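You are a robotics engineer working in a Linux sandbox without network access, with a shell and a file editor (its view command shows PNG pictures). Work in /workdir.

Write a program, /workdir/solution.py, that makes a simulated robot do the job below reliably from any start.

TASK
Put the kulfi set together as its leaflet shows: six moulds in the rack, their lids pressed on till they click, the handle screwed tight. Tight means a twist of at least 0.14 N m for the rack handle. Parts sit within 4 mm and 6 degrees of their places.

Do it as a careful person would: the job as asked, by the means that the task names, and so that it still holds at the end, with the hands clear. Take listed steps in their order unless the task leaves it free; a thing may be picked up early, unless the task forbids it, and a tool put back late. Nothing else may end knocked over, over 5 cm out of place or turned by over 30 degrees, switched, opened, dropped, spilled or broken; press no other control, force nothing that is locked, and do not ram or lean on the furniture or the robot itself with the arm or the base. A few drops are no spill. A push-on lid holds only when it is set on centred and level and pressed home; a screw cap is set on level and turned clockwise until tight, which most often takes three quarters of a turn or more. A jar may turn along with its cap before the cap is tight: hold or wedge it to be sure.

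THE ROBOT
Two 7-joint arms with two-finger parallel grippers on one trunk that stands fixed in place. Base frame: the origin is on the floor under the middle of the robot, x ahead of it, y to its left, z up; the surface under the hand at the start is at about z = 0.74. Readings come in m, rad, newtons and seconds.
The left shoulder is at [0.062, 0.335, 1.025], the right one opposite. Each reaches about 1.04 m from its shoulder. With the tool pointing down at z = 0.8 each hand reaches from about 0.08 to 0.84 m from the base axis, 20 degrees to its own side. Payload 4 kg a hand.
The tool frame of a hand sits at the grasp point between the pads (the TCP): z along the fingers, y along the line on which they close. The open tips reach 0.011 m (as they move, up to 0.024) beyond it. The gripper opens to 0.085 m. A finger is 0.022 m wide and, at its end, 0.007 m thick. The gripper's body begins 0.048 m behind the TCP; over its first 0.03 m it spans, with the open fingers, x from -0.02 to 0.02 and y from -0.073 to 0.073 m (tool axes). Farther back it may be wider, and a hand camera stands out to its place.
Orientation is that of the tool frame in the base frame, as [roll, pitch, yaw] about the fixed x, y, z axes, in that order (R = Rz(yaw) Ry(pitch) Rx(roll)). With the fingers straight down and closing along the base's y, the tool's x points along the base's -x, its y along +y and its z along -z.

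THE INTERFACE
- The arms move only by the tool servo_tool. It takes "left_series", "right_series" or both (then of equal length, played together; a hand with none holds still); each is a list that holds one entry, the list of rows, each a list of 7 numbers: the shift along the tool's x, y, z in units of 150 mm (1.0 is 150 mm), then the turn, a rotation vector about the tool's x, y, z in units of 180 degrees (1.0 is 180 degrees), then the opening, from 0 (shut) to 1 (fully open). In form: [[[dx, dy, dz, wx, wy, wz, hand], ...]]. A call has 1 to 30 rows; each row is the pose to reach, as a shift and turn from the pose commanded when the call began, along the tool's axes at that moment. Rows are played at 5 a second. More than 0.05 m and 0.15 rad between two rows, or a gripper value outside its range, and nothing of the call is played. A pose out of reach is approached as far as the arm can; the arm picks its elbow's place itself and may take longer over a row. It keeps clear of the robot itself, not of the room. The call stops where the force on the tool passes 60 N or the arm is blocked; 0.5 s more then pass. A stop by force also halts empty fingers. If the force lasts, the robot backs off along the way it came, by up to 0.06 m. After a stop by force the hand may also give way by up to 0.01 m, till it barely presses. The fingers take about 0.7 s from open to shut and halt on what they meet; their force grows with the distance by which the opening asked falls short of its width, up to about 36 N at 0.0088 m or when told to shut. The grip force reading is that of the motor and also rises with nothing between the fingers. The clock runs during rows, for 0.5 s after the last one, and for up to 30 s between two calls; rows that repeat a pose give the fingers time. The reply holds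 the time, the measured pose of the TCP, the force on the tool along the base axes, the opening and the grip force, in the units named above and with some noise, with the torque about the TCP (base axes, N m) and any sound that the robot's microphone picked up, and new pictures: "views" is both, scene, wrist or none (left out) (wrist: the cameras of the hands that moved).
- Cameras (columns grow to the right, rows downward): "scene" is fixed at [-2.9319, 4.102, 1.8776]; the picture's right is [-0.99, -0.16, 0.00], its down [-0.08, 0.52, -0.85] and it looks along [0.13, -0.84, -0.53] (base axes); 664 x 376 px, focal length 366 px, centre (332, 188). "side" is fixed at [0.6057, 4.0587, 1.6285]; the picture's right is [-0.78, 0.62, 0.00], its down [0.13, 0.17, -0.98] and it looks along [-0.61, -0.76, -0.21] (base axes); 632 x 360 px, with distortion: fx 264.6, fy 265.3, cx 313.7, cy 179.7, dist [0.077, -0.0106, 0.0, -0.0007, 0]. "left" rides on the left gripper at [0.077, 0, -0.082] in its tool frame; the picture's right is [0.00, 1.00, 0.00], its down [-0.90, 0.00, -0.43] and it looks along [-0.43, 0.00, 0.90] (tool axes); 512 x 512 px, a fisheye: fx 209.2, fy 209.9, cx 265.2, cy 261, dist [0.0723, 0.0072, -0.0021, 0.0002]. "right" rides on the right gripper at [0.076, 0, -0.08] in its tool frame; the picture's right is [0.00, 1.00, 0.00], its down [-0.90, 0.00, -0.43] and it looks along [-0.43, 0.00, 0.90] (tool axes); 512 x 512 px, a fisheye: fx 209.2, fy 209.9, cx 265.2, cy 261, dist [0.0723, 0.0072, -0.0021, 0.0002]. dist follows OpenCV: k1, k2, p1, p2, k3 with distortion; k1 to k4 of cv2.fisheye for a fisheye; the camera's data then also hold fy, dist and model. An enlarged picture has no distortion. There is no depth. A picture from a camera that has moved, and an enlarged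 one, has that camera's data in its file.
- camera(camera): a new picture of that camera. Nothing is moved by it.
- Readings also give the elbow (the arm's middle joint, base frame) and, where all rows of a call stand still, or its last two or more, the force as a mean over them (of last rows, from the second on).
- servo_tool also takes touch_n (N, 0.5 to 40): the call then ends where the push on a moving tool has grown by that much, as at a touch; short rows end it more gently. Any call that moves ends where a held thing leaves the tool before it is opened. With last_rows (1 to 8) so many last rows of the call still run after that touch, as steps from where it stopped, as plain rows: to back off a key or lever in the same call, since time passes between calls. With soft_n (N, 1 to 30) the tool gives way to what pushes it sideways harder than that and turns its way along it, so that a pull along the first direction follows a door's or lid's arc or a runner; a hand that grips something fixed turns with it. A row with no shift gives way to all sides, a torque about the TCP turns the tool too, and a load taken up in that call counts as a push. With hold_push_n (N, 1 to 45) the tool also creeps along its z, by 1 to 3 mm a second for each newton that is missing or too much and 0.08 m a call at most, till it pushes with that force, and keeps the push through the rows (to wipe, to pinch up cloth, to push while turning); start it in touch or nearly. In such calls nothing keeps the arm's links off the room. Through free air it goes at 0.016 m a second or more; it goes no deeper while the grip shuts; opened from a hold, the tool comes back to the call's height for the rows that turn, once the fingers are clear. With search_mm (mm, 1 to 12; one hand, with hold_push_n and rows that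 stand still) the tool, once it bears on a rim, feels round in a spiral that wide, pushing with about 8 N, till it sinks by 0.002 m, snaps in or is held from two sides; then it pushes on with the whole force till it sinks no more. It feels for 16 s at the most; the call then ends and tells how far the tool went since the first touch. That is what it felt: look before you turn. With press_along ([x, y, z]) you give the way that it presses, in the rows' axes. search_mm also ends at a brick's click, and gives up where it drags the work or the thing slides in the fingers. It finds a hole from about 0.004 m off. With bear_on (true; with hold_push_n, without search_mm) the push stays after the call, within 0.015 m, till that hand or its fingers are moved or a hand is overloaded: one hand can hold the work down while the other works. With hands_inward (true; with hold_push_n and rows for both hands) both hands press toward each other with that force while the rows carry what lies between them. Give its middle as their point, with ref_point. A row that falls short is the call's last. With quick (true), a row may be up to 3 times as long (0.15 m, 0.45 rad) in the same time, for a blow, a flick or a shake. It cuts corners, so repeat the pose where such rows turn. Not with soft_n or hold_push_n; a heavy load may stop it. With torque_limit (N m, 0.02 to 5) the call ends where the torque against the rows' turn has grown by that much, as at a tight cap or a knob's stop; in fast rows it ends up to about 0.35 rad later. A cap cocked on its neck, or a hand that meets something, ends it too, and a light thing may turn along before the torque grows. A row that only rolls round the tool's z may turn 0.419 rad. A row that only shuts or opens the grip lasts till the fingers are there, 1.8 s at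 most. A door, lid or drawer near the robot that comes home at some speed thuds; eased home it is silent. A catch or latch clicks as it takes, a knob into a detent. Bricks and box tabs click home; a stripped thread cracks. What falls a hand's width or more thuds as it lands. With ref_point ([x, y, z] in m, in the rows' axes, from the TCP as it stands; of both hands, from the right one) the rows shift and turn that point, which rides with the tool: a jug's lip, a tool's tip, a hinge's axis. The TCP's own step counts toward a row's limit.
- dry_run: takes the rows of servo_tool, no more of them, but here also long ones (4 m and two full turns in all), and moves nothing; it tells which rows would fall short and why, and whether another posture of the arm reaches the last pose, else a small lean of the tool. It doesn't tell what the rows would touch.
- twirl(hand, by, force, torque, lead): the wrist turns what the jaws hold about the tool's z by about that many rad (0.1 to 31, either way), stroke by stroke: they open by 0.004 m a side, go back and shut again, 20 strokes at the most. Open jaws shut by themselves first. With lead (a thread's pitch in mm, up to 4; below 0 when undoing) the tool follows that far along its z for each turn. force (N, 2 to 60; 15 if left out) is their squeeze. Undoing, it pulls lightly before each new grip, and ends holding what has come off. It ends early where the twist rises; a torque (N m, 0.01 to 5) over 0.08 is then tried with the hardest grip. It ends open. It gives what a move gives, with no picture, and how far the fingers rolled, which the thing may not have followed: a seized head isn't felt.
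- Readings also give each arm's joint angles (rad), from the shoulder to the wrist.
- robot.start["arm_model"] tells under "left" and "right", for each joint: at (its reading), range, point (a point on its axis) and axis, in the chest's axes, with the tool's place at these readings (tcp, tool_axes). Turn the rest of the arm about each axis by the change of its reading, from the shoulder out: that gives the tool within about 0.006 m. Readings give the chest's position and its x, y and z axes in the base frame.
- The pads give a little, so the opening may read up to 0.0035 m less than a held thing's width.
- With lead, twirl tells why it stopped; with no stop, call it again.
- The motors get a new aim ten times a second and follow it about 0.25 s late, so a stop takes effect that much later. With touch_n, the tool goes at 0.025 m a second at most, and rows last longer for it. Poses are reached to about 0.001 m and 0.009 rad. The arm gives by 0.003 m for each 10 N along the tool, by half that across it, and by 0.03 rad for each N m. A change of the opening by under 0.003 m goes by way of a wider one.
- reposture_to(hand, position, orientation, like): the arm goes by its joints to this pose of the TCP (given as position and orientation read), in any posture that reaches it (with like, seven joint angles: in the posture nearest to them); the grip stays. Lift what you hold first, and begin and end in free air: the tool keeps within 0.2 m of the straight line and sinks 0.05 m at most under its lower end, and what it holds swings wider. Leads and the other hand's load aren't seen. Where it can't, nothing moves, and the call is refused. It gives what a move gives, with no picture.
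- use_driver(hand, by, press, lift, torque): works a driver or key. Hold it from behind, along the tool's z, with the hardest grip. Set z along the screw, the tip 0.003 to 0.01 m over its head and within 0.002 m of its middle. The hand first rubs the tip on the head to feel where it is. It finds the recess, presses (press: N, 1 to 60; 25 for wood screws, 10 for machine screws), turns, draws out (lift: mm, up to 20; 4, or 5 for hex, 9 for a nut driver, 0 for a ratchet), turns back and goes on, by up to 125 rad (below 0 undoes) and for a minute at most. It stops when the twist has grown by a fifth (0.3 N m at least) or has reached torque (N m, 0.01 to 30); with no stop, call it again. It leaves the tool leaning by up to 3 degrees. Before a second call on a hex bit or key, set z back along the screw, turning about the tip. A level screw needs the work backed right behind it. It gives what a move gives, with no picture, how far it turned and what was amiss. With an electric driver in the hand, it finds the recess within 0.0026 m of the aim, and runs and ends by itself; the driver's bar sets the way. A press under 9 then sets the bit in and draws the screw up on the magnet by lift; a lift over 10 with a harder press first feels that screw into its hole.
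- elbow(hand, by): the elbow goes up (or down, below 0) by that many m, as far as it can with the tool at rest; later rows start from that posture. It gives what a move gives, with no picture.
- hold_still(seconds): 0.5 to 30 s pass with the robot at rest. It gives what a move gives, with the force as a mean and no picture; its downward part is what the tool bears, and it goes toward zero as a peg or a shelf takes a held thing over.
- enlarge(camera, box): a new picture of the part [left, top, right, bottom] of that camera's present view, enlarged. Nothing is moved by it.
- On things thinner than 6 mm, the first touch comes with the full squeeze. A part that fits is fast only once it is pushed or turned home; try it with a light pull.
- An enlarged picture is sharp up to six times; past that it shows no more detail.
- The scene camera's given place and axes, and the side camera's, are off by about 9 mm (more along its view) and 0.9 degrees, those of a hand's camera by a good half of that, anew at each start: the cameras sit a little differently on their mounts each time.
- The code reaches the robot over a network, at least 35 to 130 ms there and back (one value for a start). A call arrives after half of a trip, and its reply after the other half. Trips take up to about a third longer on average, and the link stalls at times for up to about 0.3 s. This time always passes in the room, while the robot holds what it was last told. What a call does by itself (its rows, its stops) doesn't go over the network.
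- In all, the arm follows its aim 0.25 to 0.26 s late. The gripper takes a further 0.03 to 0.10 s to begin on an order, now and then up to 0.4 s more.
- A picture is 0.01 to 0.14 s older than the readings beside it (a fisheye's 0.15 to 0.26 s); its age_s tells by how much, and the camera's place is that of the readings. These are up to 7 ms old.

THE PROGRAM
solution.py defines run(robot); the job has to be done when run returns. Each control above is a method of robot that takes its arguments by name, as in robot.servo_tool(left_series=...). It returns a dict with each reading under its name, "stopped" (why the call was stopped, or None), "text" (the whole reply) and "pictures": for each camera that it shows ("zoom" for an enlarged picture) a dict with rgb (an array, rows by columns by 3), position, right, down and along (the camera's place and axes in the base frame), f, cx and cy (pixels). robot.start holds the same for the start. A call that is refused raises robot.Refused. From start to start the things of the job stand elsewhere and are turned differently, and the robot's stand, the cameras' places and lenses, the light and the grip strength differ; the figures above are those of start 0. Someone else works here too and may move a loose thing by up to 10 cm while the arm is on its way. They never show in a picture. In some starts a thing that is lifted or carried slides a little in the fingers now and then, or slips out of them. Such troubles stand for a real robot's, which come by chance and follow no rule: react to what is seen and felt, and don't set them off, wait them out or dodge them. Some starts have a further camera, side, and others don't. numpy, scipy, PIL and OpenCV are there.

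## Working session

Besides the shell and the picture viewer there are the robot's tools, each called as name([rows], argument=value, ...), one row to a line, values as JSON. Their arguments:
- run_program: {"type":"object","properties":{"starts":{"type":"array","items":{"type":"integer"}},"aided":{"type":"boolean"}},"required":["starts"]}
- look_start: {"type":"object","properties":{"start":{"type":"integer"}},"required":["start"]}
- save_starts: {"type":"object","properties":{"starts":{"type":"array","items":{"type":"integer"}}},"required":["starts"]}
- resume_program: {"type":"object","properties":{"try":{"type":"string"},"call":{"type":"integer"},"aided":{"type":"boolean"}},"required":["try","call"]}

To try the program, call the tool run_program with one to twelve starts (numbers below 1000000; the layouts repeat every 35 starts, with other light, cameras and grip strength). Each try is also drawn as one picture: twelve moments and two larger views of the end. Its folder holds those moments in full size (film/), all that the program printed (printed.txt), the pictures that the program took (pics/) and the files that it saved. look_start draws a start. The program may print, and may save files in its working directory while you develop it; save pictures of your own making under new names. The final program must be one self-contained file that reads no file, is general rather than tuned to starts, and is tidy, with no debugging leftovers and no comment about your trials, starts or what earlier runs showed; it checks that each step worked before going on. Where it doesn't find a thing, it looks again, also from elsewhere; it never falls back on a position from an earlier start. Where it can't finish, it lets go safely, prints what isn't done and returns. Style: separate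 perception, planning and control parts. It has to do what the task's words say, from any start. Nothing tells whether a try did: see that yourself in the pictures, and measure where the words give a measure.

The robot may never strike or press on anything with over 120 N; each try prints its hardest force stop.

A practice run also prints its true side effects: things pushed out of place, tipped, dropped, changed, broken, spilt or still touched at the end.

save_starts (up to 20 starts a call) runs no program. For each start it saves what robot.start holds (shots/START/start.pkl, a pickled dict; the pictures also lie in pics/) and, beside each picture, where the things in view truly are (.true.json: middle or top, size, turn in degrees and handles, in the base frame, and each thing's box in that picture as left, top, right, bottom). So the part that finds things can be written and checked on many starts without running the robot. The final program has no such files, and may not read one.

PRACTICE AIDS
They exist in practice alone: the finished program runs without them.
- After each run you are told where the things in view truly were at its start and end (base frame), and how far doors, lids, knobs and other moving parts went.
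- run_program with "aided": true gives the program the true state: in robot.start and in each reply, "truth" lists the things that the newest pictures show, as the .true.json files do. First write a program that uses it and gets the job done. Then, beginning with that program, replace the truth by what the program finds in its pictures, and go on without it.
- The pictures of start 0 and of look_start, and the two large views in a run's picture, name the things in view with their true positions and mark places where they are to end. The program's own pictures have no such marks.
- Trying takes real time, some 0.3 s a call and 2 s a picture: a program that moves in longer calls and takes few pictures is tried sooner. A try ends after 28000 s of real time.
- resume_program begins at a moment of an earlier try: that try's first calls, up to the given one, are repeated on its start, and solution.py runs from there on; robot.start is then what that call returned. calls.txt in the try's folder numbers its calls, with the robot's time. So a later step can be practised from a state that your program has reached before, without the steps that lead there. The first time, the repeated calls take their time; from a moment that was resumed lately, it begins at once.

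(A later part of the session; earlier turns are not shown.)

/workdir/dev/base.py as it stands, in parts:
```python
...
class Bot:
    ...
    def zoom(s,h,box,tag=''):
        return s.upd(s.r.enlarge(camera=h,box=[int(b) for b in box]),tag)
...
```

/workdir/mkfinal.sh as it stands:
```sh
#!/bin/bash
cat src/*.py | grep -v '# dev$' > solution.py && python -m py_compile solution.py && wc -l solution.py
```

run_program(starts=[178,180,182,183,186,187,189,193,210,216,219,223])

```text
start 178: the program ran to its end; ended at 1079 s after 577 calls; force stops 0; side effects: none; picture: runs/030_start178/film.png
truly, at the start (base frame, m): kulfi rack middle [0.618, -0.113, 0.773], turned -92.0 degrees; kulfi mould middle [0.424, -0.071, 0.752], turned 140.0 degrees; kulfi mould middle [0.524, -0.283, 0.752], turned -31.0 degrees; kulfi mould middle [0.551, 0.066, 0.752], turned 140.0 degrees; kulfi mould middle [0.618, -0.303, 0.752], turned -14.0 degrees; kulfi mould middle [0.708, 0.054, 0.752], turned 146.0 degrees; kulfi mould middle [0.696, -0.273, 0.752], turned -27.0 degrees; green mould lid middle [0.803, 0.072, 0.747], turned 7.0 degrees; yellow mould lid middle [0.436, -0.326, 0.747], turned -86.0 degrees; pink mould lid middle [0.698, 0.173, 0.747], turned 103.0 degrees; green mould lid middle [0.748, -0.407, 0.747], turned 63.0 degrees; yellow mould lid middle [0.803, 0.181, 0.747], turned -27.0 degrees; pink mould lid middle [0.764, -0.281, 0.747], turned -24.0 degrees; rack handle middle [0.784, -0.085, 0.783], turned 53.0 degrees
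truly, at the end (base frame, m): kulfi rack middle [0.617, -0.115, 0.773], turned -93.0 degrees; kulfi mould middle [0.667, -0.146, 0.787], turned 71.0 degrees; kulfi mould middle [0.615, -0.174, 0.787], turned -6.0 degrees; kulfi mould middle [0.67, -0.089, 0.787], turned -80.0 degrees; kulfi mould middle [0.564, -0.142, 0.787], turned -36.0 degrees; kulfi mould middle [0.622, -0.058, 0.787], turned -78.0 degrees; kulfi mould middle [0.568, -0.083, 0.787], turned -49.0 degrees; green mould lid middle [0.615, -0.174, 0.829], turned -10.0 degrees; yellow mould lid middle [0.667, -0.146, 0.829], turned -30.0 degrees; pink mould lid middle [0.67, -0.089, 0.829], turned 114.0 degrees; green mould lid middle [0.622, -0.058, 0.829], turned 89.0 degrees; yellow mould lid middle [0.568, -0.083, 0.829], turned -121.0 degrees; pink mould lid middle [0.564, -0.142, 0.829], turned 48.0 degrees; rack handle middle [0.617, -0.115, 0.837], turned 50.0 degrees; pan support middle [0.595, 0.38, 0.766], turned -90.0 degrees
Done; the handle was tightened with 0.23 N m.

start 180: the program ran to its end; ended at 1118 s after 598 calls; force stops 0; side effects: none; picture: runs/030_start180/film.png
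truly, at the start (base frame, m): kulfi rack middle [0.62, -0.173, 0.773], turned -88.0 degrees; kulfi mould middle [0.449, -0.014, 0.752], turned 175.0 degrees; kulfi mould middle [0.485, -0.38, 0.752], turned -32.0 degrees; kulfi mould middle [0.575, 0.018, 0.752], turned 153.0 degrees; kulfi mould middle [0.6, -0.361, 0.752], turned 7.0 degrees; kulfi mould middle [0.66, -0.009, 0.752], turned 169.0 degrees; kulfi mould middle [0.692, -0.399, 0.752], turned -10.0 degrees; green mould lid middle [0.67, 0.086, 0.747], turned 169.0 degrees; yellow mould lid middle [0.763, -0.319, 0.747], turned -6.0 degrees; pink mould lid middle [0.773, -0.118, 0.747], turned 76.0 degrees; green mould lid middle [0.423, -0.18, 0.747], turned 34.0 degrees; yellow mould lid middle [0.487, 0.076, 0.747], turned -5.0 degrees; pink mould lid middle [0.618, -0.485, 0.747], turned 92.0 degrees; rack handle middle [0.399, -0.383, 0.783], turned 46.0 degrees
truly, at the end (base frame, m): kulfi rack middle [0.62, -0.173, 0.773], turned -89.0 degrees; kulfi mould middle [0.671, -0.201, 0.787], turned 74.0 degrees; kulfi mould middle [0.57, -0.143, 0.787], turned -42.0 degrees; kulfi mould middle [0.621, -0.232, 0.787], turned 1.0 degrees; kulfi mould middle [0.619, -0.115, 0.787], turned -91.0 degrees; kulfi mould middle [0.572, -0.202, 0.787], turned 61.0 degrees; green mould lid middle [0.619, -0.115, 0.829], turned 139.0 degrees; yellow mould lid middle [0.57, -0.143, 0.829], turned 26.0 degrees; pink mould lid middle [0.671, -0.142, 0.829], turned 137.0 degrees; green mould lid middle [0.621, -0.232, 0.829], turned -10.0 degrees; yellow mould lid middle [0.671, -0.201, 0.829], turned 11.0 degrees; pink mould lid middle [0.572, -0.202, 0.829], turned 77.0 degrees; rack handle middle [0.62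, -0.173, 0.837], turned 107.0 degrees; pan support middle [0.595, 0.33, 0.766], turned -90.0 degrees
Looking again, since the pink lid slipped out of the right hand.
Done; the handle was tightened with 0.23 N m.

start 182: the program ran to its end; ended at 1066 s after 550 calls; force stops 0; side effects: none; picture: runs/030_start182/film.png
truly, at the start (base frame, m): kulfi rack middle [0.65, -0.143, 0.773], turned -89.0 degrees; kulfi mould middle [0.518, 0.047, 0.752], turned -174.0 degrees; kulfi mould middle [0.516, -0.238, 0.752], turned -26.0 degrees; kulfi mould middle [0.611, 0.087, 0.752], turned 142.0 degrees; kulfi mould middle [0.582, -0.316, 0.752], turned -18.0 degrees; kulfi mould middle [0.779, 0.041, 0.752], turned 132.0 degrees; kulfi mould middle [0.787, -0.212, 0.752], turned -37.0 degrees; green mould lid middle [0.527, 0.139, 0.747], turned 113.0 degrees; yellow mould lid middle [0.771, -0.319, 0.747], turned -23.0 degrees; pink mould lid middle [0.755, 0.169, 0.747], turned -164.0 degrees; green mould lid middle [0.354, -0.14, 0.747], turned -133.0 degrees; yellow mould lid middle [0.479, -0.104, 0.747], turned -68.0 degrees; pink mould lid middle [0.767, -0.402, 0.747], turned 126.0 degrees; rack handle middle [0.436, -0.18, 0.783], turned -59.0 degrees; crown cover middle [0.715, 0.255, 0.747], turned -90.0 degrees; pan support middle [0.595, 0.38, 0.766], turned -90.0 degrees
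truly, at the end (base frame, m): kulfi rack middle [0.651, -0.143, 0.773], turned -90.0 degrees; kulfi mould middle [0.65, -0.2, 0.787], turned -2.0 degrees; kulfi mould middle [0.702, -0.173, 0.787], turned 58.0 degrees; kulfi mould middle [0.703, -0.115, 0.787], turned -76.0 degrees; kulfi mould middle [0.602, -0.173, 0.787], turned -30.0 degrees; kulfi mould middle [0.601, -0.113, 0.787], turned -30.0 degrees; kulfi mould middle [0.652, -0.085, 0.787], turned -46.0 degrees; green mould lid middle [0.65, -0.2, 0.829], turned 68.0 degrees; yellow mould lid middle [0.601, -0.113, 0.829], turned -23.0 degrees; pink mould lid middle [0.602, -0.173, 0.829], turned -164.0 degrees; green mould lid middle [0.652, -0.085, 0.829], turned 122.0 degrees; yellow mould lid middle [0.702, -0.173, 0.829], turned -54.0 degrees; pink mould lid middle [0.703, -0.115, 0.829], turned 96.0 degrees; rack handle middle [0.651, -0.143, 0.837], turned -59.0 degrees; pan support middle [0.595, 0.38, 0.766], turned -90.0 degrees
Done; the handle was tightened with 0.30 N m.

start 183: the program ran to its end; ended at 1197 s after 619 calls; force stops 0; side effects: none; picture: runs/030_start183/film.png
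truly, at the start (base frame, m): kulfi rack middle [0.43, -0.163, 0.773], turned -1.0 degrees; kulfi mould middle [0.501, -0.007, 0.752], turned 168.0 degrees; kulfi mould middle [0.521, -0.357, 0.752], turned -47.0 degrees; kulfi mould middle [0.602, 0.027, 0.752], turned 145.0 degrees; kulfi mould middle [0.744, -0.232, 0.752], turned -39.0 degrees; kulfi mould middle [0.645, -0.088, 0.752], turned 153.0 degrees; kulfi mould middle [0.639, -0.287, 0.752], turned -33.0 degrees; green mould lid middle [0.362, 0.068, 0.747], turned 2.0 degrees; yellow mould lid middle [0.674, -0.455, 0.747], turned -175.0 degrees; pink mould lid middle [0.82, -0.091, 0.747], turned -112.0 degrees; green mould lid middle [0.564, -0.163, 0.747], turned -175.0 degrees; yellow mould lid middle [0.777, 0.115, 0.747], turned 175.0 degrees; pink mould lid middle [0.639, -0.382, 0.747], turned -142.0 degrees; rack handle middle [0.751, -0.129, 0.783], turned 157.0 degrees
truly, at the end (base frame, m): kulfi rack middle [0.431, -0.163, 0.773], turned -1.0 degrees; kulfi mould middle [0.46, -0.213, 0.787], turned 149.0 degrees; kulfi mould middle [0.373, -0.161, 0.787], turned 14.0 degrees; kulfi mould middle [0.489, -0.163, 0.787], turned -91.0 degrees; kulfi mould middle [0.462, -0.114, 0.787], turned -91.0 degrees; kulfi mould middle [0.404, -0.113, 0.787], turned -31.0 degrees; green mould lid middle [0.462, -0.114, 0.829], turned 5.0 degrees; yellow mould lid middle [0.46, -0.213, 0.829], turned -145.0 degrees; pink mould lid middle [0.373, -0.161, 0.829], turned -22.0 degrees; green mould lid middle [0.402, -0.213, 0.829], turned 169.0 degrees; yellow mould lid middle [0.404, -0.113, 0.829], turned 84.0 degrees; pink mould lid middle [0.489, -0.163, 0.829], turned -68.0 degrees; rack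 handle middle [0.431, -0.163, 0.837], turned 161.0 degrees; pan support middle [0.595, 0.33, 0.766], turned -90.0 degrees
Looking again, since the way down isn't free for the left hand.
Looking again, since the right fingers shut to 0.000 m, which doesn't fit the green lid.
Done; the handle was tightened with 0.24 N m.

start 186: the program ran to its end; ended at 1225 s after 614 calls; force stops 0; side effects: none; picture: runs/030_start186/film.png
truly, at the start (base frame, m): kulfi rack middle [0.577, -0.138, 0.773], turned -92.0 degrees; kulfi mould middle [0.52, 0.058, 0.752], turned 169.0 degrees; kulfi mould middle [0.432, -0.203, 0.752], turned -19.0 degrees; kulfi mould middle [0.607, 0.021, 0.752], turned 143.0 degrees; kulfi mould middle [0.585, -0.317, 0.752], turned -41.0 degrees; kulfi mould middle [0.721, -0.048, 0.752], turned 153.0 degrees; kulfi mould middle [0.725, -0.3, 0.752], turned -52.0 degrees; green mould lid middle [0.798, 0.117, 0.747], turned 102.0 degrees; yellow mould lid middle [0.804, -0.432, 0.747], turned -24.0 degrees; pink mould lid middle [0.805, 0.001, 0.747], turned -6.0 degrees; green mould lid middle [0.434, -0.413, 0.747], turned 38.0 degrees; yellow mould lid middle [0.426, 0.125, 0.747], turned -152.0 degrees; pink mould lid middle [0.716, -0.404, 0.747], turned 46.0 degrees; rack handle middle [0.404, -0.082, 0.783], turned -81.0 degrees; crown cover middle [0.715, 0.255, 0.747], turned -90.0 degrees; pan support middle [0.595, 0.38, 0.766], turned -90.0 degrees
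truly, at the end (base frame, m): kulfi rack middle [0.578, -0.138, 0.773], turned -93.0 degrees; kulfi mould middle [0.58, -0.08, 0.787], turned -95.0 degrees; kulfi mould middle [0.574, -0.197, 0.787], turned -49.0 degrees; kulfi mould middle [0.63, -0.113, 0.787], turned -81.0 degrees; kulfi mould middle [0.626, -0.169, 0.787], turned 131.0 degrees; kulfi mould middle [0.526, -0.165, 0.787], turned 12.0 degrees; kulfi mould middle [0.53, -0.106, 0.787], turned -48.0 degrees; green mould lid middle [0.58, -0.08, 0.829], turned 115.0 degrees; yellow mould lid middle [0.53, -0.106, 0.829], turned 79.0 degrees; pink mould lid middle [0.526, -0.165, 0.829], turned -84.0 degrees; green mould lid middle [0.574, -0.197, 0.829], turned 68.0 degrees; yellow mould lid middle [0.626, -0.169, 0.829], turned 161.0 degrees; pink mould lid middle [0.63, -0.113, 0.829], turned -1.0 degrees; rack handle middle [0.578, -0.138, 0.837], turned -68.0 degrees; pan support middle [0.595, 0.38, 0.766], turned -90.0 degrees
Looking again, since the right fingers shut to 0.000 m, which doesn't fit the green lid.
The green lid didn't go into its place.
Done; the handle was tightened with 0.26 N m.

start 187: the program ran to its end; ended at 1053 s after 552 calls; force stops 0; side effects: none; picture: runs/030_start187/film.png
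truly, at the start (base frame, m): kulfi rack middle [0.621, -0.242, 0.773], turned -97.0 degrees; kulfi mould middle [0.513, -0.051, 0.752], turned 161.0 degrees; kulfi mould middle [0.496, -0.43, 0.752], turned -71.0 degrees; kulfi mould middle [0.622, -0.025, 0.752], turned 153.0 degrees; kulfi mould middle [0.61, -0.412, 0.752], turned -32.0 degrees; kulfi mould middle [0.797, -0.163, 0.752], turned 122.0 degrees; kulfi mould middle [0.715, -0.411, 0.752], turned -28.0 degrees; green mould lid middle [0.351, 0.115, 0.747], turned 158.0 degrees; yellow mould lid middle [0.821, -0.402, 0.747], turned 92.0 degrees; pink mould lid middle [0.375, -0.15, 0.747], turned -5.0 degrees; green mould lid middle [0.552, -0.538, 0.747], turned -85.0 degrees; yellow mould lid middle [0.705, 0.082, 0.747], turned 27.0 degrees; pink mould lid middle [0.763, -0.513, 0.747], turned -16.0 degrees; rack handle middle [0.486, -0.197, 0.783], turned -149.0 degrees
truly, at the end (base frame, m): kulfi rack middle [0.621, -0.243, 0.773], turned -97.0 degrees; kulfi mould middle [0.675, -0.221, 0.787], turned 115.0 degrees; kulfi mould middle [0.575, -0.208, 0.787], turned -52.0 degrees; kulfi mould middle [0.627, -0.185, 0.787], turned -67.0 degrees; kulfi mould middle [0.668, -0.277, 0.787], turned 53.0 degrees; kulfi mould middle [0.568, -0.266, 0.787], turned 52.0 degrees; kulfi mould middle [0.614, -0.3, 0.787], turned 54.0 degrees; green mould lid middle [0.627, -0.185, 0.829], turned 60.0 degrees; yellow mould lid middle [0.668, -0.277, 0.829], turned 115.0 degrees; pink mould lid middle [0.675, -0.221, 0.829], turned -117.0 degrees; green mould lid middle [0.614, -0.3, 0.829], turned -107.0 degrees; yellow mould lid middle [0.575, -0.208, 0.829], turned 5.0 degrees; pink mould lid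 middle [0.568, -0.266, 0.829], turned -38.0 degrees; rack handle middle [0.621, -0.243, 0.837], turned -134.0 degrees; pan support middle [0.595, 0.28, 0.766], turned -90.0 degrees
Done; the handle was tightened with 0.23 N m.

start 189: the program ran to its end; ended at 996 s after 545 calls; force stops 0; side effects: none; picture: runs/030_start189/film.png
truly, at the start (base frame, m): kulfi rack middle [0.652, -0.109, 0.773], turned 179.0 degrees; kulfi mould middle [0.521, 0.043, 0.752], turned 179.0 degrees; kulfi mould middle [0.418, -0.269, 0.752], turned -55.0 degrees; kulfi mould middle [0.62, 0.064, 0.752], turned 165.0 degrees; kulfi mould middle [0.573, -0.279, 0.752], turned -2.0 degrees; kulfi mould middle [0.695, 0.049, 0.752], turned 145.0 degrees; kulfi mould middle [0.659, -0.333, 0.752], turned -32.0 degrees; green mould lid middle [0.357, 0.005, 0.747], turned -141.0 degrees; yellow mould lid middle [0.728, -0.289, 0.747], turned -179.0 degrees; pink mould lid middle [0.409, -0.145, 0.747], turned 43.0 degrees; green mould lid middle [0.38, -0.398, 0.747], turned -140.0 degrees; yellow mould lid middle [0.803, -0.175, 0.747], turned 70.0 degrees; pink mould lid middle [0.497, -0.441, 0.747], turned -57.0 degrees; rack handle middle [0.836, -0.335, 0.783], turned 17.0 degrees
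truly, at the end (base frame, m): kulfi rack middle [0.652, -0.11, 0.773], turned 178.0 degrees; kulfi mould middle [0.711, -0.113, 0.787], turned 43.0 degrees; kulfi mould middle [0.621, -0.158, 0.787], turned -1.0 degrees; kulfi mould middle [0.68, -0.161, 0.787], turned 13.0 degrees; kulfi mould middle [0.626, -0.058, 0.787], turned -35.0 degrees; kulfi mould middle [0.684, -0.061, 0.787], turned -77.0 degrees; kulfi mould middle [0.595, -0.106, 0.787], turned -17.0 degrees; green mould lid middle [0.68, -0.161, 0.829], turned -128.0 degrees; yellow mould lid middle [0.711, -0.113, 0.829], turned -167.0 degrees; pink mould lid middle [0.684, -0.061, 0.829], turned -50.0 degrees; green mould lid middle [0.626, -0.058, 0.829], turned -98.0 degrees; yellow mould lid middle [0.595, -0.106, 0.829], turned 142.0 degrees; pink mould lid middle [0.621, -0.158, 0.829], turned 1.0 degrees; rack handle middle [0.652, -0.11, 0.837], turned 60.0 degrees; pan support middle [0.595, 0.38, 0.766], turned -90.0 degrees
Done; the handle was tightened with 0.25 N m.

start 193: the program ran to its end; ended at 1088 s after 561 calls; force stops 0; side effects: none; picture: runs/030_start193/film.png
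truly, at the start (base frame, m): kulfi rack middle [0.494, -0.125, 0.773], turned 165.0 degrees; kulfi mould middle [0.527, 0.079, 0.752], turned 173.0 degrees; kulfi mould middle [0.527, -0.293, 0.752], turned -28.0 degrees; kulfi mould middle [0.617, 0.079, 0.752], turned 158.0 degrees; kulfi mould middle [0.601, -0.341, 0.752], turned -19.0 degrees; kulfi mould middle [0.701, -0.048, 0.752], turned 125.0 degrees; kulfi mould middle [0.789, -0.213, 0.752], turned -12.0 degrees; green mould lid middle [0.387, 0.035, 0.747], turned 85.0 degrees; yellow mould lid middle [0.663, -0.195, 0.747], turned 144.0 degrees; pink mould lid middle [0.734, 0.143, 0.747], turned 41.0 degrees; green mould lid middle [0.405, -0.327, 0.747], turned 164.0 degrees; yellow mould lid middle [0.787, 0.015, 0.747], turned -168.0 degrees; pink mould lid middle [0.72, -0.354, 0.747], turned -102.0 degrees; rack handle middle [0.782, -0.085, 0.783], turned -165.0 degrees; pan support middle [0.595, 0.38, 0.766], turned -90.0 degrees; crown cover middle [0.715, 0.255, 0.747], turned -90.0 degrees
truly, at the end (base frame, m): kulfi rack middle [0.492, -0.122, 0.773], turned 163.0 degrees; kulfi mould middle [0.534, -0.082, 0.787], turned -94.0 degrees; kulfi mould middle [0.45, -0.161, 0.787], turned 148.0 degrees; kulfi mould middle [0.547, -0.139, 0.787], turned -93.0 degrees; kulfi mould middle [0.437, -0.106, 0.787], turned 13.0 degrees; kulfi mould middle [0.48, -0.065, 0.787], turned -76.0 degrees; kulfi mould middle [0.506, -0.177, 0.787], turned 130.0 degrees; green mould lid middle [0.506, -0.177, 0.829], turned 23.0 degrees; yellow mould lid middle [0.547, -0.139, 0.829], turned -171.0 degrees; pink mould lid middle [0.534, -0.082, 0.829], turned 40.0 degrees; green mould lid middle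 [0.48, -0.065, 0.829], turned -137.0 degrees; yellow mould lid middle [0.437, -0.106, 0.829], turned 116.0 degrees; pink mould lid middle [0.45, -0.161, 0.829], turned -118.0 degrees; rack handle middle [0.492, -0.122, 0.837], turned -162.0 degrees; pan support middle [0.595, 0.38, 0.766], turned -90.0 degrees
Done; the handle was tightened with 0.27 N m.

start 210: the program ran to its end; ended at 1104 s after 570 calls; force stops 0; side effects: none; picture: runs/030_start210/film.png
truly, at the start (base frame, m): kulfi rack middle [0.646, -0.131, 0.773], turned -94.0 degrees; kulfi mould middle [0.506, 0.003, 0.752], turned 157.0 degrees; kulfi mould middle [0.57, -0.325, 0.752], turned -33.0 degrees; kulfi mould middle [0.602, 0.036, 0.752], turned 166.0 degrees; kulfi mould middle [0.664, -0.322, 0.752], turned -19.0 degrees; kulfi mould middle [0.683, 0.101, 0.752], turned 140.0 degrees; kulfi mould middle [0.74, -0.349, 0.752], turned -9.0 degrees; green mould lid middle [0.497, -0.087, 0.747], turned 172.0 degrees; yellow mould lid middle [0.458, -0.293, 0.747], turned 173.0 degrees; pink mould lid middle [0.443, 0.127, 0.747], turned 158.0 degrees; green mould lid middle [0.827, -0.231, 0.747], turned 144.0 degrees; yellow mould lid middle [0.655, 0.206, 0.747], turned -35.0 degrees; pink mould lid middle [0.868, -0.394, 0.747], turned 40.0 degrees; rack handle middle [0.867, -0.078, 0.783], turned 154.0 degrees; pan support middle [0.645, 0.38, 0.766], turned -90.0 degrees; crown cover middle [0.765, 0.255, 0.747], turned -90.0 degrees
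truly, at the end (base frame, m): kulfi rack middle [0.642, -0.127, 0.773], turned -96.0 degrees; kulfi mould middle [0.691, -0.161, 0.787], turned 70.0 degrees; kulfi mould middle [0.596, -0.093, 0.787], turned -50.0 degrees; kulfi mould middle [0.648, -0.068, 0.787], turned -68.0 degrees; kulfi mould middle [0.638, -0.185, 0.787], turned 39.0 degrees; kulfi mould middle [0.695, -0.103, 0.787], turned -82.0 degrees; kulfi mould middle [0.591, -0.15, 0.787], turned 71.0 degrees; green mould lid middle [0.648, -0.069, 0.829], turned -163.0 degrees; yellow mould lid middle [0.691, -0.161, 0.829], turned -131.0 degrees; pink mould lid middle [0.695, -0.103, 0.829], turned 168.0 degrees; green mould lid middle [0.638, -0.185, 0.829], turned 138.0 degrees; yellow mould lid middle [0.596, -0.093, 0.829], turned -85.0 degrees; pink mould lid middle [0.591, -0.15, 0.829], turned -26.0 degrees; rack handle middle [0.642, -0.127, 0.837], turned 118.0 degrees
Done; the handle was tightened with 0.29 N m.

start 216: the program ran to its end; ended at 1144 s after 594 calls; force stops 0; side effects: none; picture: runs/030_start216/film.png
truly, at the start (base frame, m): kulfi rack middle [0.499, -0.182, 0.773], turned -91.0 degrees; kulfi mould middle [0.434, -0.022, 0.752], turned -166.0 degrees; kulfi mould middle [0.474, -0.36, 0.752], turned -23.0 degrees; kulfi mould middle [0.537, 0.011, 0.752], turned 152.0 degrees; kulfi mould middle [0.573, -0.386, 0.752], turned 4.0 degrees; kulfi mould middle [0.615, 0.007, 0.752], turned 135.0 degrees; kulfi mould middle [0.663, -0.359, 0.752], turned -22.0 degrees; green mould lid middle [0.445, 0.201, 0.747], turned 26.0 degrees; yellow mould lid middle [0.786, -0.456, 0.747], turned 159.0 degrees; pink mould lid middle [0.767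, 0.007, 0.747], turned -129.0 degrees; green mould lid middle [0.41, -0.517, 0.747], turned -23.0 degrees; yellow mould lid middle [0.779, -0.162, 0.747], turned 139.0 degrees; pink mould lid middle [0.676, -0.244, 0.747], turned -39.0 degrees; rack handle middle [0.768, -0.384, 0.783], turned -61.0 degrees; crown cover middle [0.715, 0.205, 0.747], turned -90.0 degrees; pan support middle [0.595, 0.33, 0.766], turned -90.0 degrees
truly, at the end (base frame, m): kulfi rack middle [0.498, -0.181, 0.773], turned -93.0 degrees; kulfi mould middle [0.5, -0.122, 0.787], turned -94.0 degrees; kulfi mould middle [0.45, -0.149, 0.787], turned -48.0 degrees; kulfi mould middle [0.55, -0.156, 0.787], turned -93.0 degrees; kulfi mould middle [0.495, -0.238, 0.787], turned 132.0 degrees; kulfi mould middle [0.548, -0.212, 0.787], turned -93.0 degrees; green mould lid middle [0.5, -0.122, 0.829], turned 8.0 degrees; yellow mould lid middle [0.45, -0.149, 0.829], turned -84.0 degrees; pink mould lid middle [0.446, -0.208, 0.829], turned 169.0 degrees; green mould lid middle [0.495, -0.238, 0.829], turned -25.0 degrees; yellow mould lid middle [0.548, -0.212, 0.829], turned 167.0 degrees; pink mould lid middle [0.55, -0.156, 0.829], turned -100.0 degrees; rack handle middle [0.498, -0.181, 0.837], turned 27.0 degrees; pan support middle [0.595, 0.33, 0.766], turned -90.0 degrees
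Done; the handle was tightened with 0.24 N m.

start 219: the program ran to its end; ended at 1122 s after 589 calls; force stops 0; side effects: none; picture: runs/030_start219/film.png
truly, at the start (base frame, m): kulfi rack middle [0.567, -0.182, 0.773], turned 74.0 degrees; kulfi mould middle [0.489, -0.006, 0.752], turned 134.0 degrees; kulfi mould middle [0.506, -0.386, 0.752], turned -37.0 degrees; kulfi mould middle [0.615, -0.01, 0.752], turned 174.0 degrees; kulfi mould middle [0.618, -0.351, 0.752], turned -33.0 degrees; kulfi mould middle [0.706, -0.004, 0.752], turned 168.0 degrees; kulfi mould middle [0.728, -0.34, 0.752], turned -32.0 degrees; green mould lid middle [0.729, -0.131, 0.747], turned 29.0 degrees; yellow mould lid middle [0.733, -0.21, 0.747], turned 22.0 degrees; pink mould lid middle [0.478, 0.142, 0.747], turned 164.0 degrees; green mould lid middle [0.416, -0.355, 0.747], turned -49.0 degrees; yellow mould lid middle [0.692, 0.11, 0.747], turned -106.0 degrees; pink mould lid middle [0.737, -0.473, 0.747], turned -119.0 degrees; rack handle middle [0.802, -0.382, 0.783], turned -70.0 degrees
truly, at the end (base frame, m): kulfi rack middle [0.567, -0.182, 0.773], turned 73.0 degrees; kulfi mould middle [0.624, -0.168, 0.787], turned -78.0 degrees; kulfi mould middle [0.526, -0.14, 0.787], turned -46.0 degrees; kulfi mould middle [0.606, -0.225, 0.787], turned 58.0 degrees; kulfi mould middle [0.55, -0.238, 0.787], turned -15.0 degrees; kulfi mould middle [0.584, -0.127, 0.787], turned -79.0 degrees; kulfi mould middle [0.511, -0.193, 0.787], turned -1.0 degrees; green mould lid middle [0.55, -0.238, 0.829], turned -17.0 degrees; yellow mould lid middle [0.606, -0.225, 0.829], turned 21.0 degrees; pink mould lid middle [0.624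, -0.168, 0.829], turned -168.0 degrees; green mould lid middle [0.584, -0.127, 0.829], turned -6.0 degrees; yellow mould lid middle [0.527, -0.14, 0.829], turned -137.0 degrees; pink mould lid middle [0.511, -0.193, 0.829], turned -89.0 degrees; rack handle middle [0.567, -0.182, 0.837], turned -54.0 degrees; pan support middle [0.595, 0.33, 0.766], turned -90.0 degrees
Done; the handle was tightened with 0.24 N m.

start 223: the program ran to its end; ended at 1194 s after 620 calls; force stops 0; side effects: none; picture: runs/030_start223/film.png
truly, at the start (base frame, m): kulfi rack middle [0.618, -0.213, 0.773], turned -94.0 degrees; kulfi mould middle [0.576, -0.053, 0.752], turned 136.0 degrees; kulfi mould middle [0.562, -0.404, 0.752], turned -52.0 degrees; kulfi mould middle [0.659, -0.03, 0.752], turned 167.0 degrees; kulfi mould middle [0.655, -0.376, 0.752], turned -7.0 degrees; kulfi mould middle [0.739, -0.049, 0.752], turned 139.0 degrees; kulfi mould middle [0.729, -0.415, 0.752], turned -24.0 degrees; green mould lid middle [0.652, 0.08, 0.747], turned 131.0 degrees; yellow mould lid middle [0.435, -0.258, 0.747], turned -136.0 degrees; pink mould lid middle [0.445, -0.133, 0.747], turned 115.0 degrees; green mould lid middle [0.58, -0.522, 0.747], turned 92.0 degrees; yellow mould lid middle [0.48, -0.047, 0.747], turned -30.0 degrees; pink mould lid middle [0.783, -0.248, 0.747], turned -163.0 degrees; rack handle middle [0.799, -0.186, 0.783], turned 101.0 degrees; pan support middle [0.645, 0.28, 0.766], turned -90.0 degrees
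truly, at the end (base frame, m): kulfi rack middle [0.618, -0.214, 0.773], turned -95.0 degrees; kulfi mould middle [0.612, -0.271, 0.787], turned -7.0 degrees; kulfi mould middle [0.672, -0.191, 0.787], turned -49.0 degrees; kulfi mould middle [0.571, -0.179, 0.787], turned 11.0 degrees; kulfi mould middle [0.623, -0.157, 0.787], turned -50.0 degrees; kulfi mould middle [0.567, -0.237, 0.787], turned 54.0 degrees; kulfi mould middle [0.666, -0.249, 0.787], turned 70.0 degrees; green mould lid middle [0.623, -0.157, 0.829], turned 123.0 degrees; yellow mould lid middle [0.571, -0.179, 0.829], turned -155.0 degrees; pink mould lid middle [0.672, -0.191, 0.829], turned 151.0 degrees; green mould lid middle [0.612, -0.271, 0.829], turned 31.0 degrees; yellow mould lid middle [0.666, -0.249, 0.829], turned -50.0 degrees; pink mould lid middle [0.567, -0.237, 0.829], turned -92.0 degrees; rack handle middle [0.618, -0.214, 0.837], turned 63.0 degrees
Looking again, since the right fingers shut to 0.000 m, which doesn't fit the green lid.
Done; the handle was tightened with 0.29 N m.
```

View /workdir/runs/030_start180/film.png

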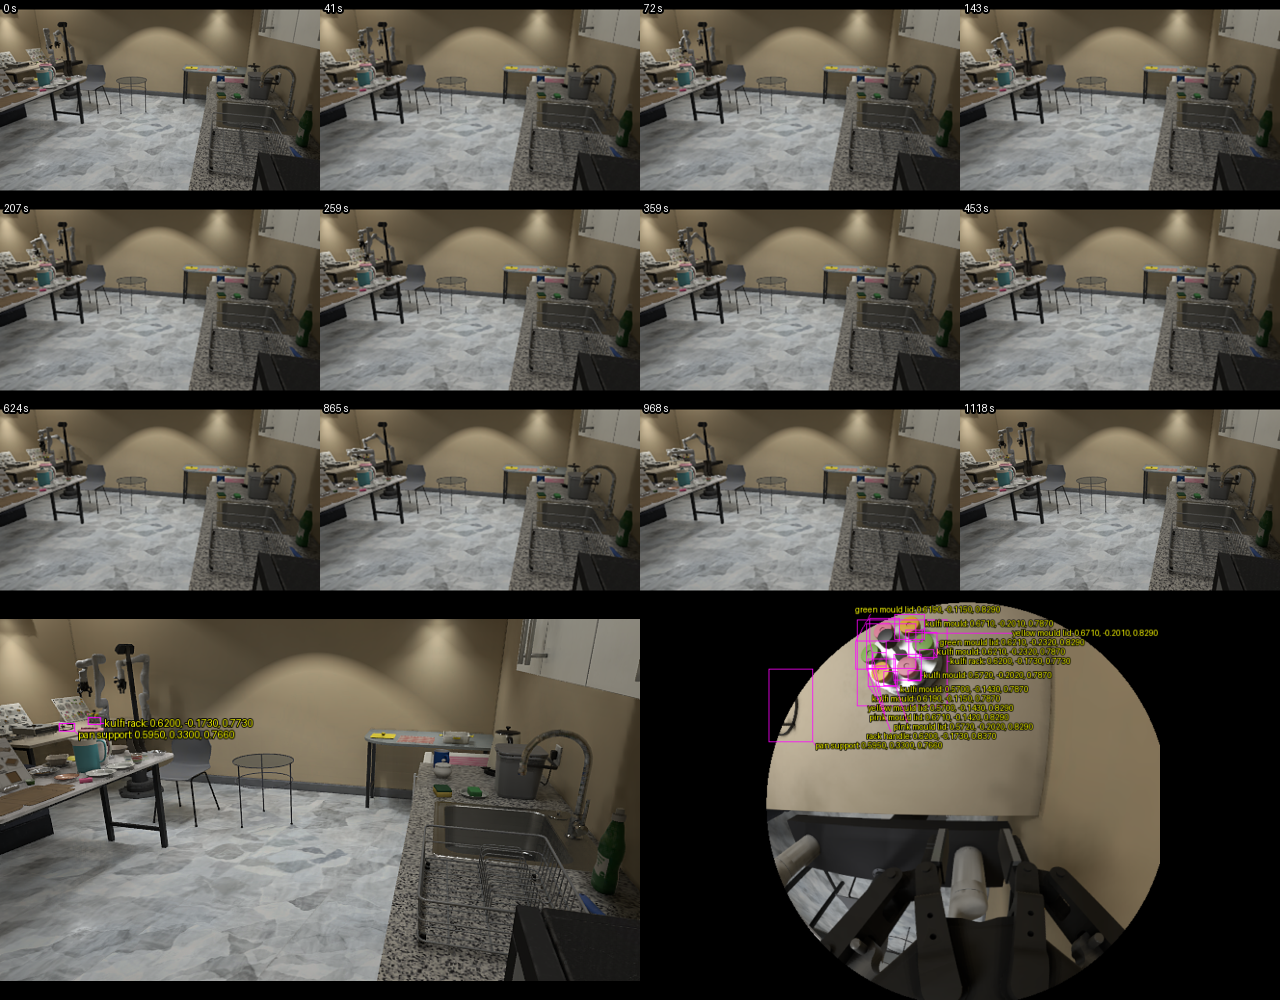

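```bash
cd /workdir; cat > dev/lastpics.py <<'E'
import sys,glob,cv2,numpy as np
ims=[]
for d in sys.argv[1:]:
    f=sorted(glob.glob(d+'/pics/*zoom.png'),key=lambda p:int(p.split('/')[-1].split('_')[0]))[-1]
    im=cv2.resize(cv2.imread(f),(330,330),interpolation=cv2.INTER_AREA); cv2.putText(im,d.split('_')[-1],(4,16),0,0.55,(0,255,255),1,cv2.LINE_AA); ims.append(im)
ims+=[np.zeros_like(ims[0])]*(-len(ims)%4)
cv2.imwrite('dev/a.png',np.vstack([np.hstack(ims[i:i+4]) for i in range(0,len(ims),4)]))
E
python dev/lastpics.py runs/030_*; cat runs/030_start186/printed.txt | tail -8
```

```text
Looking again, since the right fingers shut to 0.000 m, which doesn't fit the green lid.
The green lid didn't go into its place.
Done; the handle was tightened with 0.26 N m.
```

View /workdir/dev/a.png

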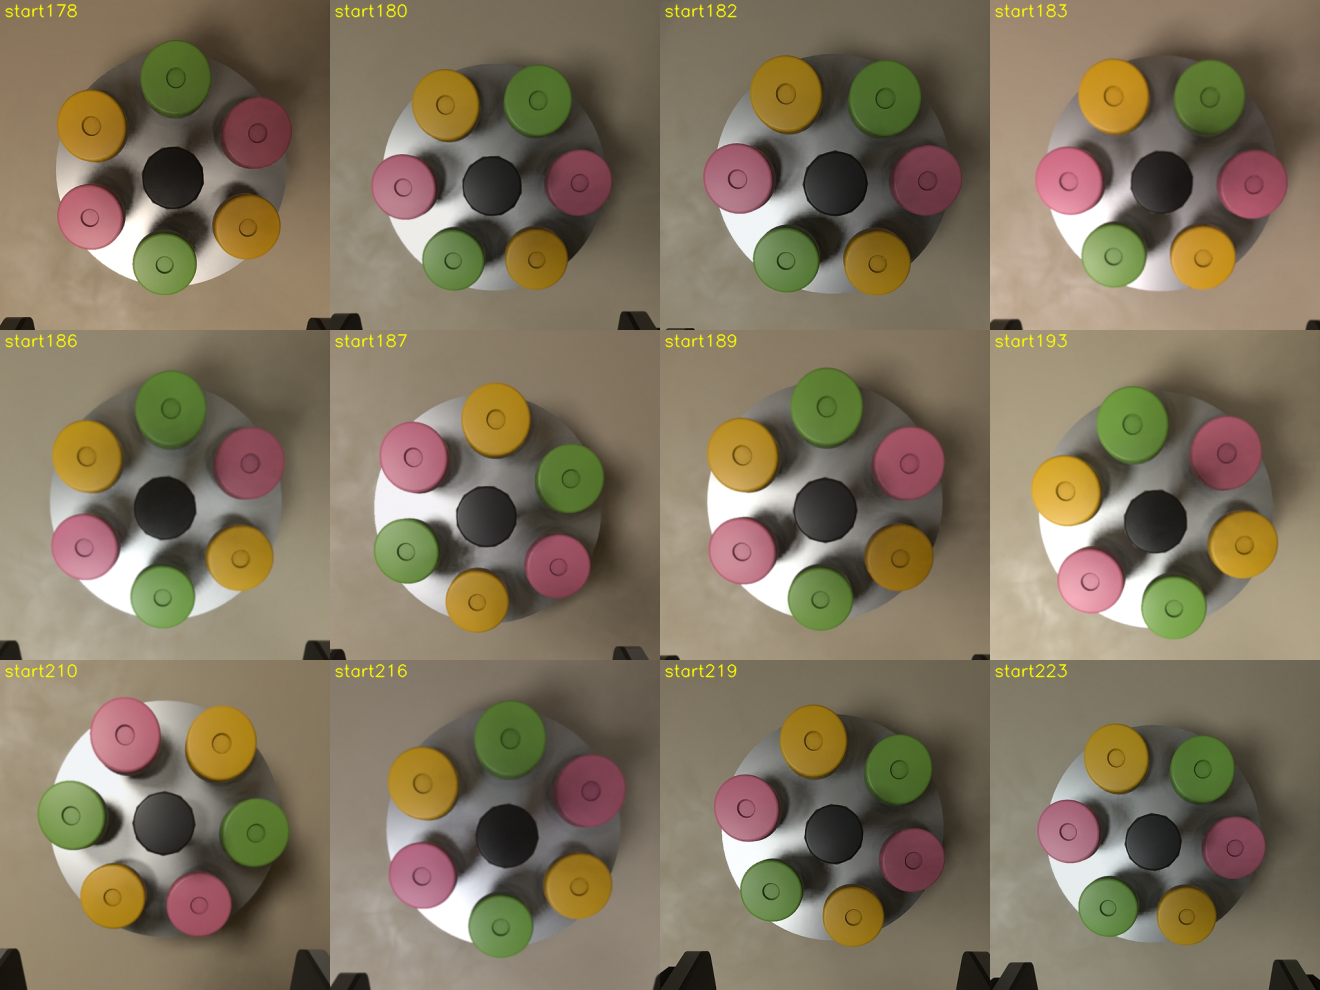

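```bash
cd /workdir && cp solution.py /tmp/sol_before.py && ./mkfinal.sh && cmp solution.py /tmp/sol_before.py && wc -l solution.py && grep -nE "open\(|pickle|truth|\.json|imwrite|np\.save|np\.load" solution.py; ls runs | tail -5
```

```text
2093 solution.py
2093 solution.py
030_start193
030_start210
030_start216
030_start219
030_start223
```

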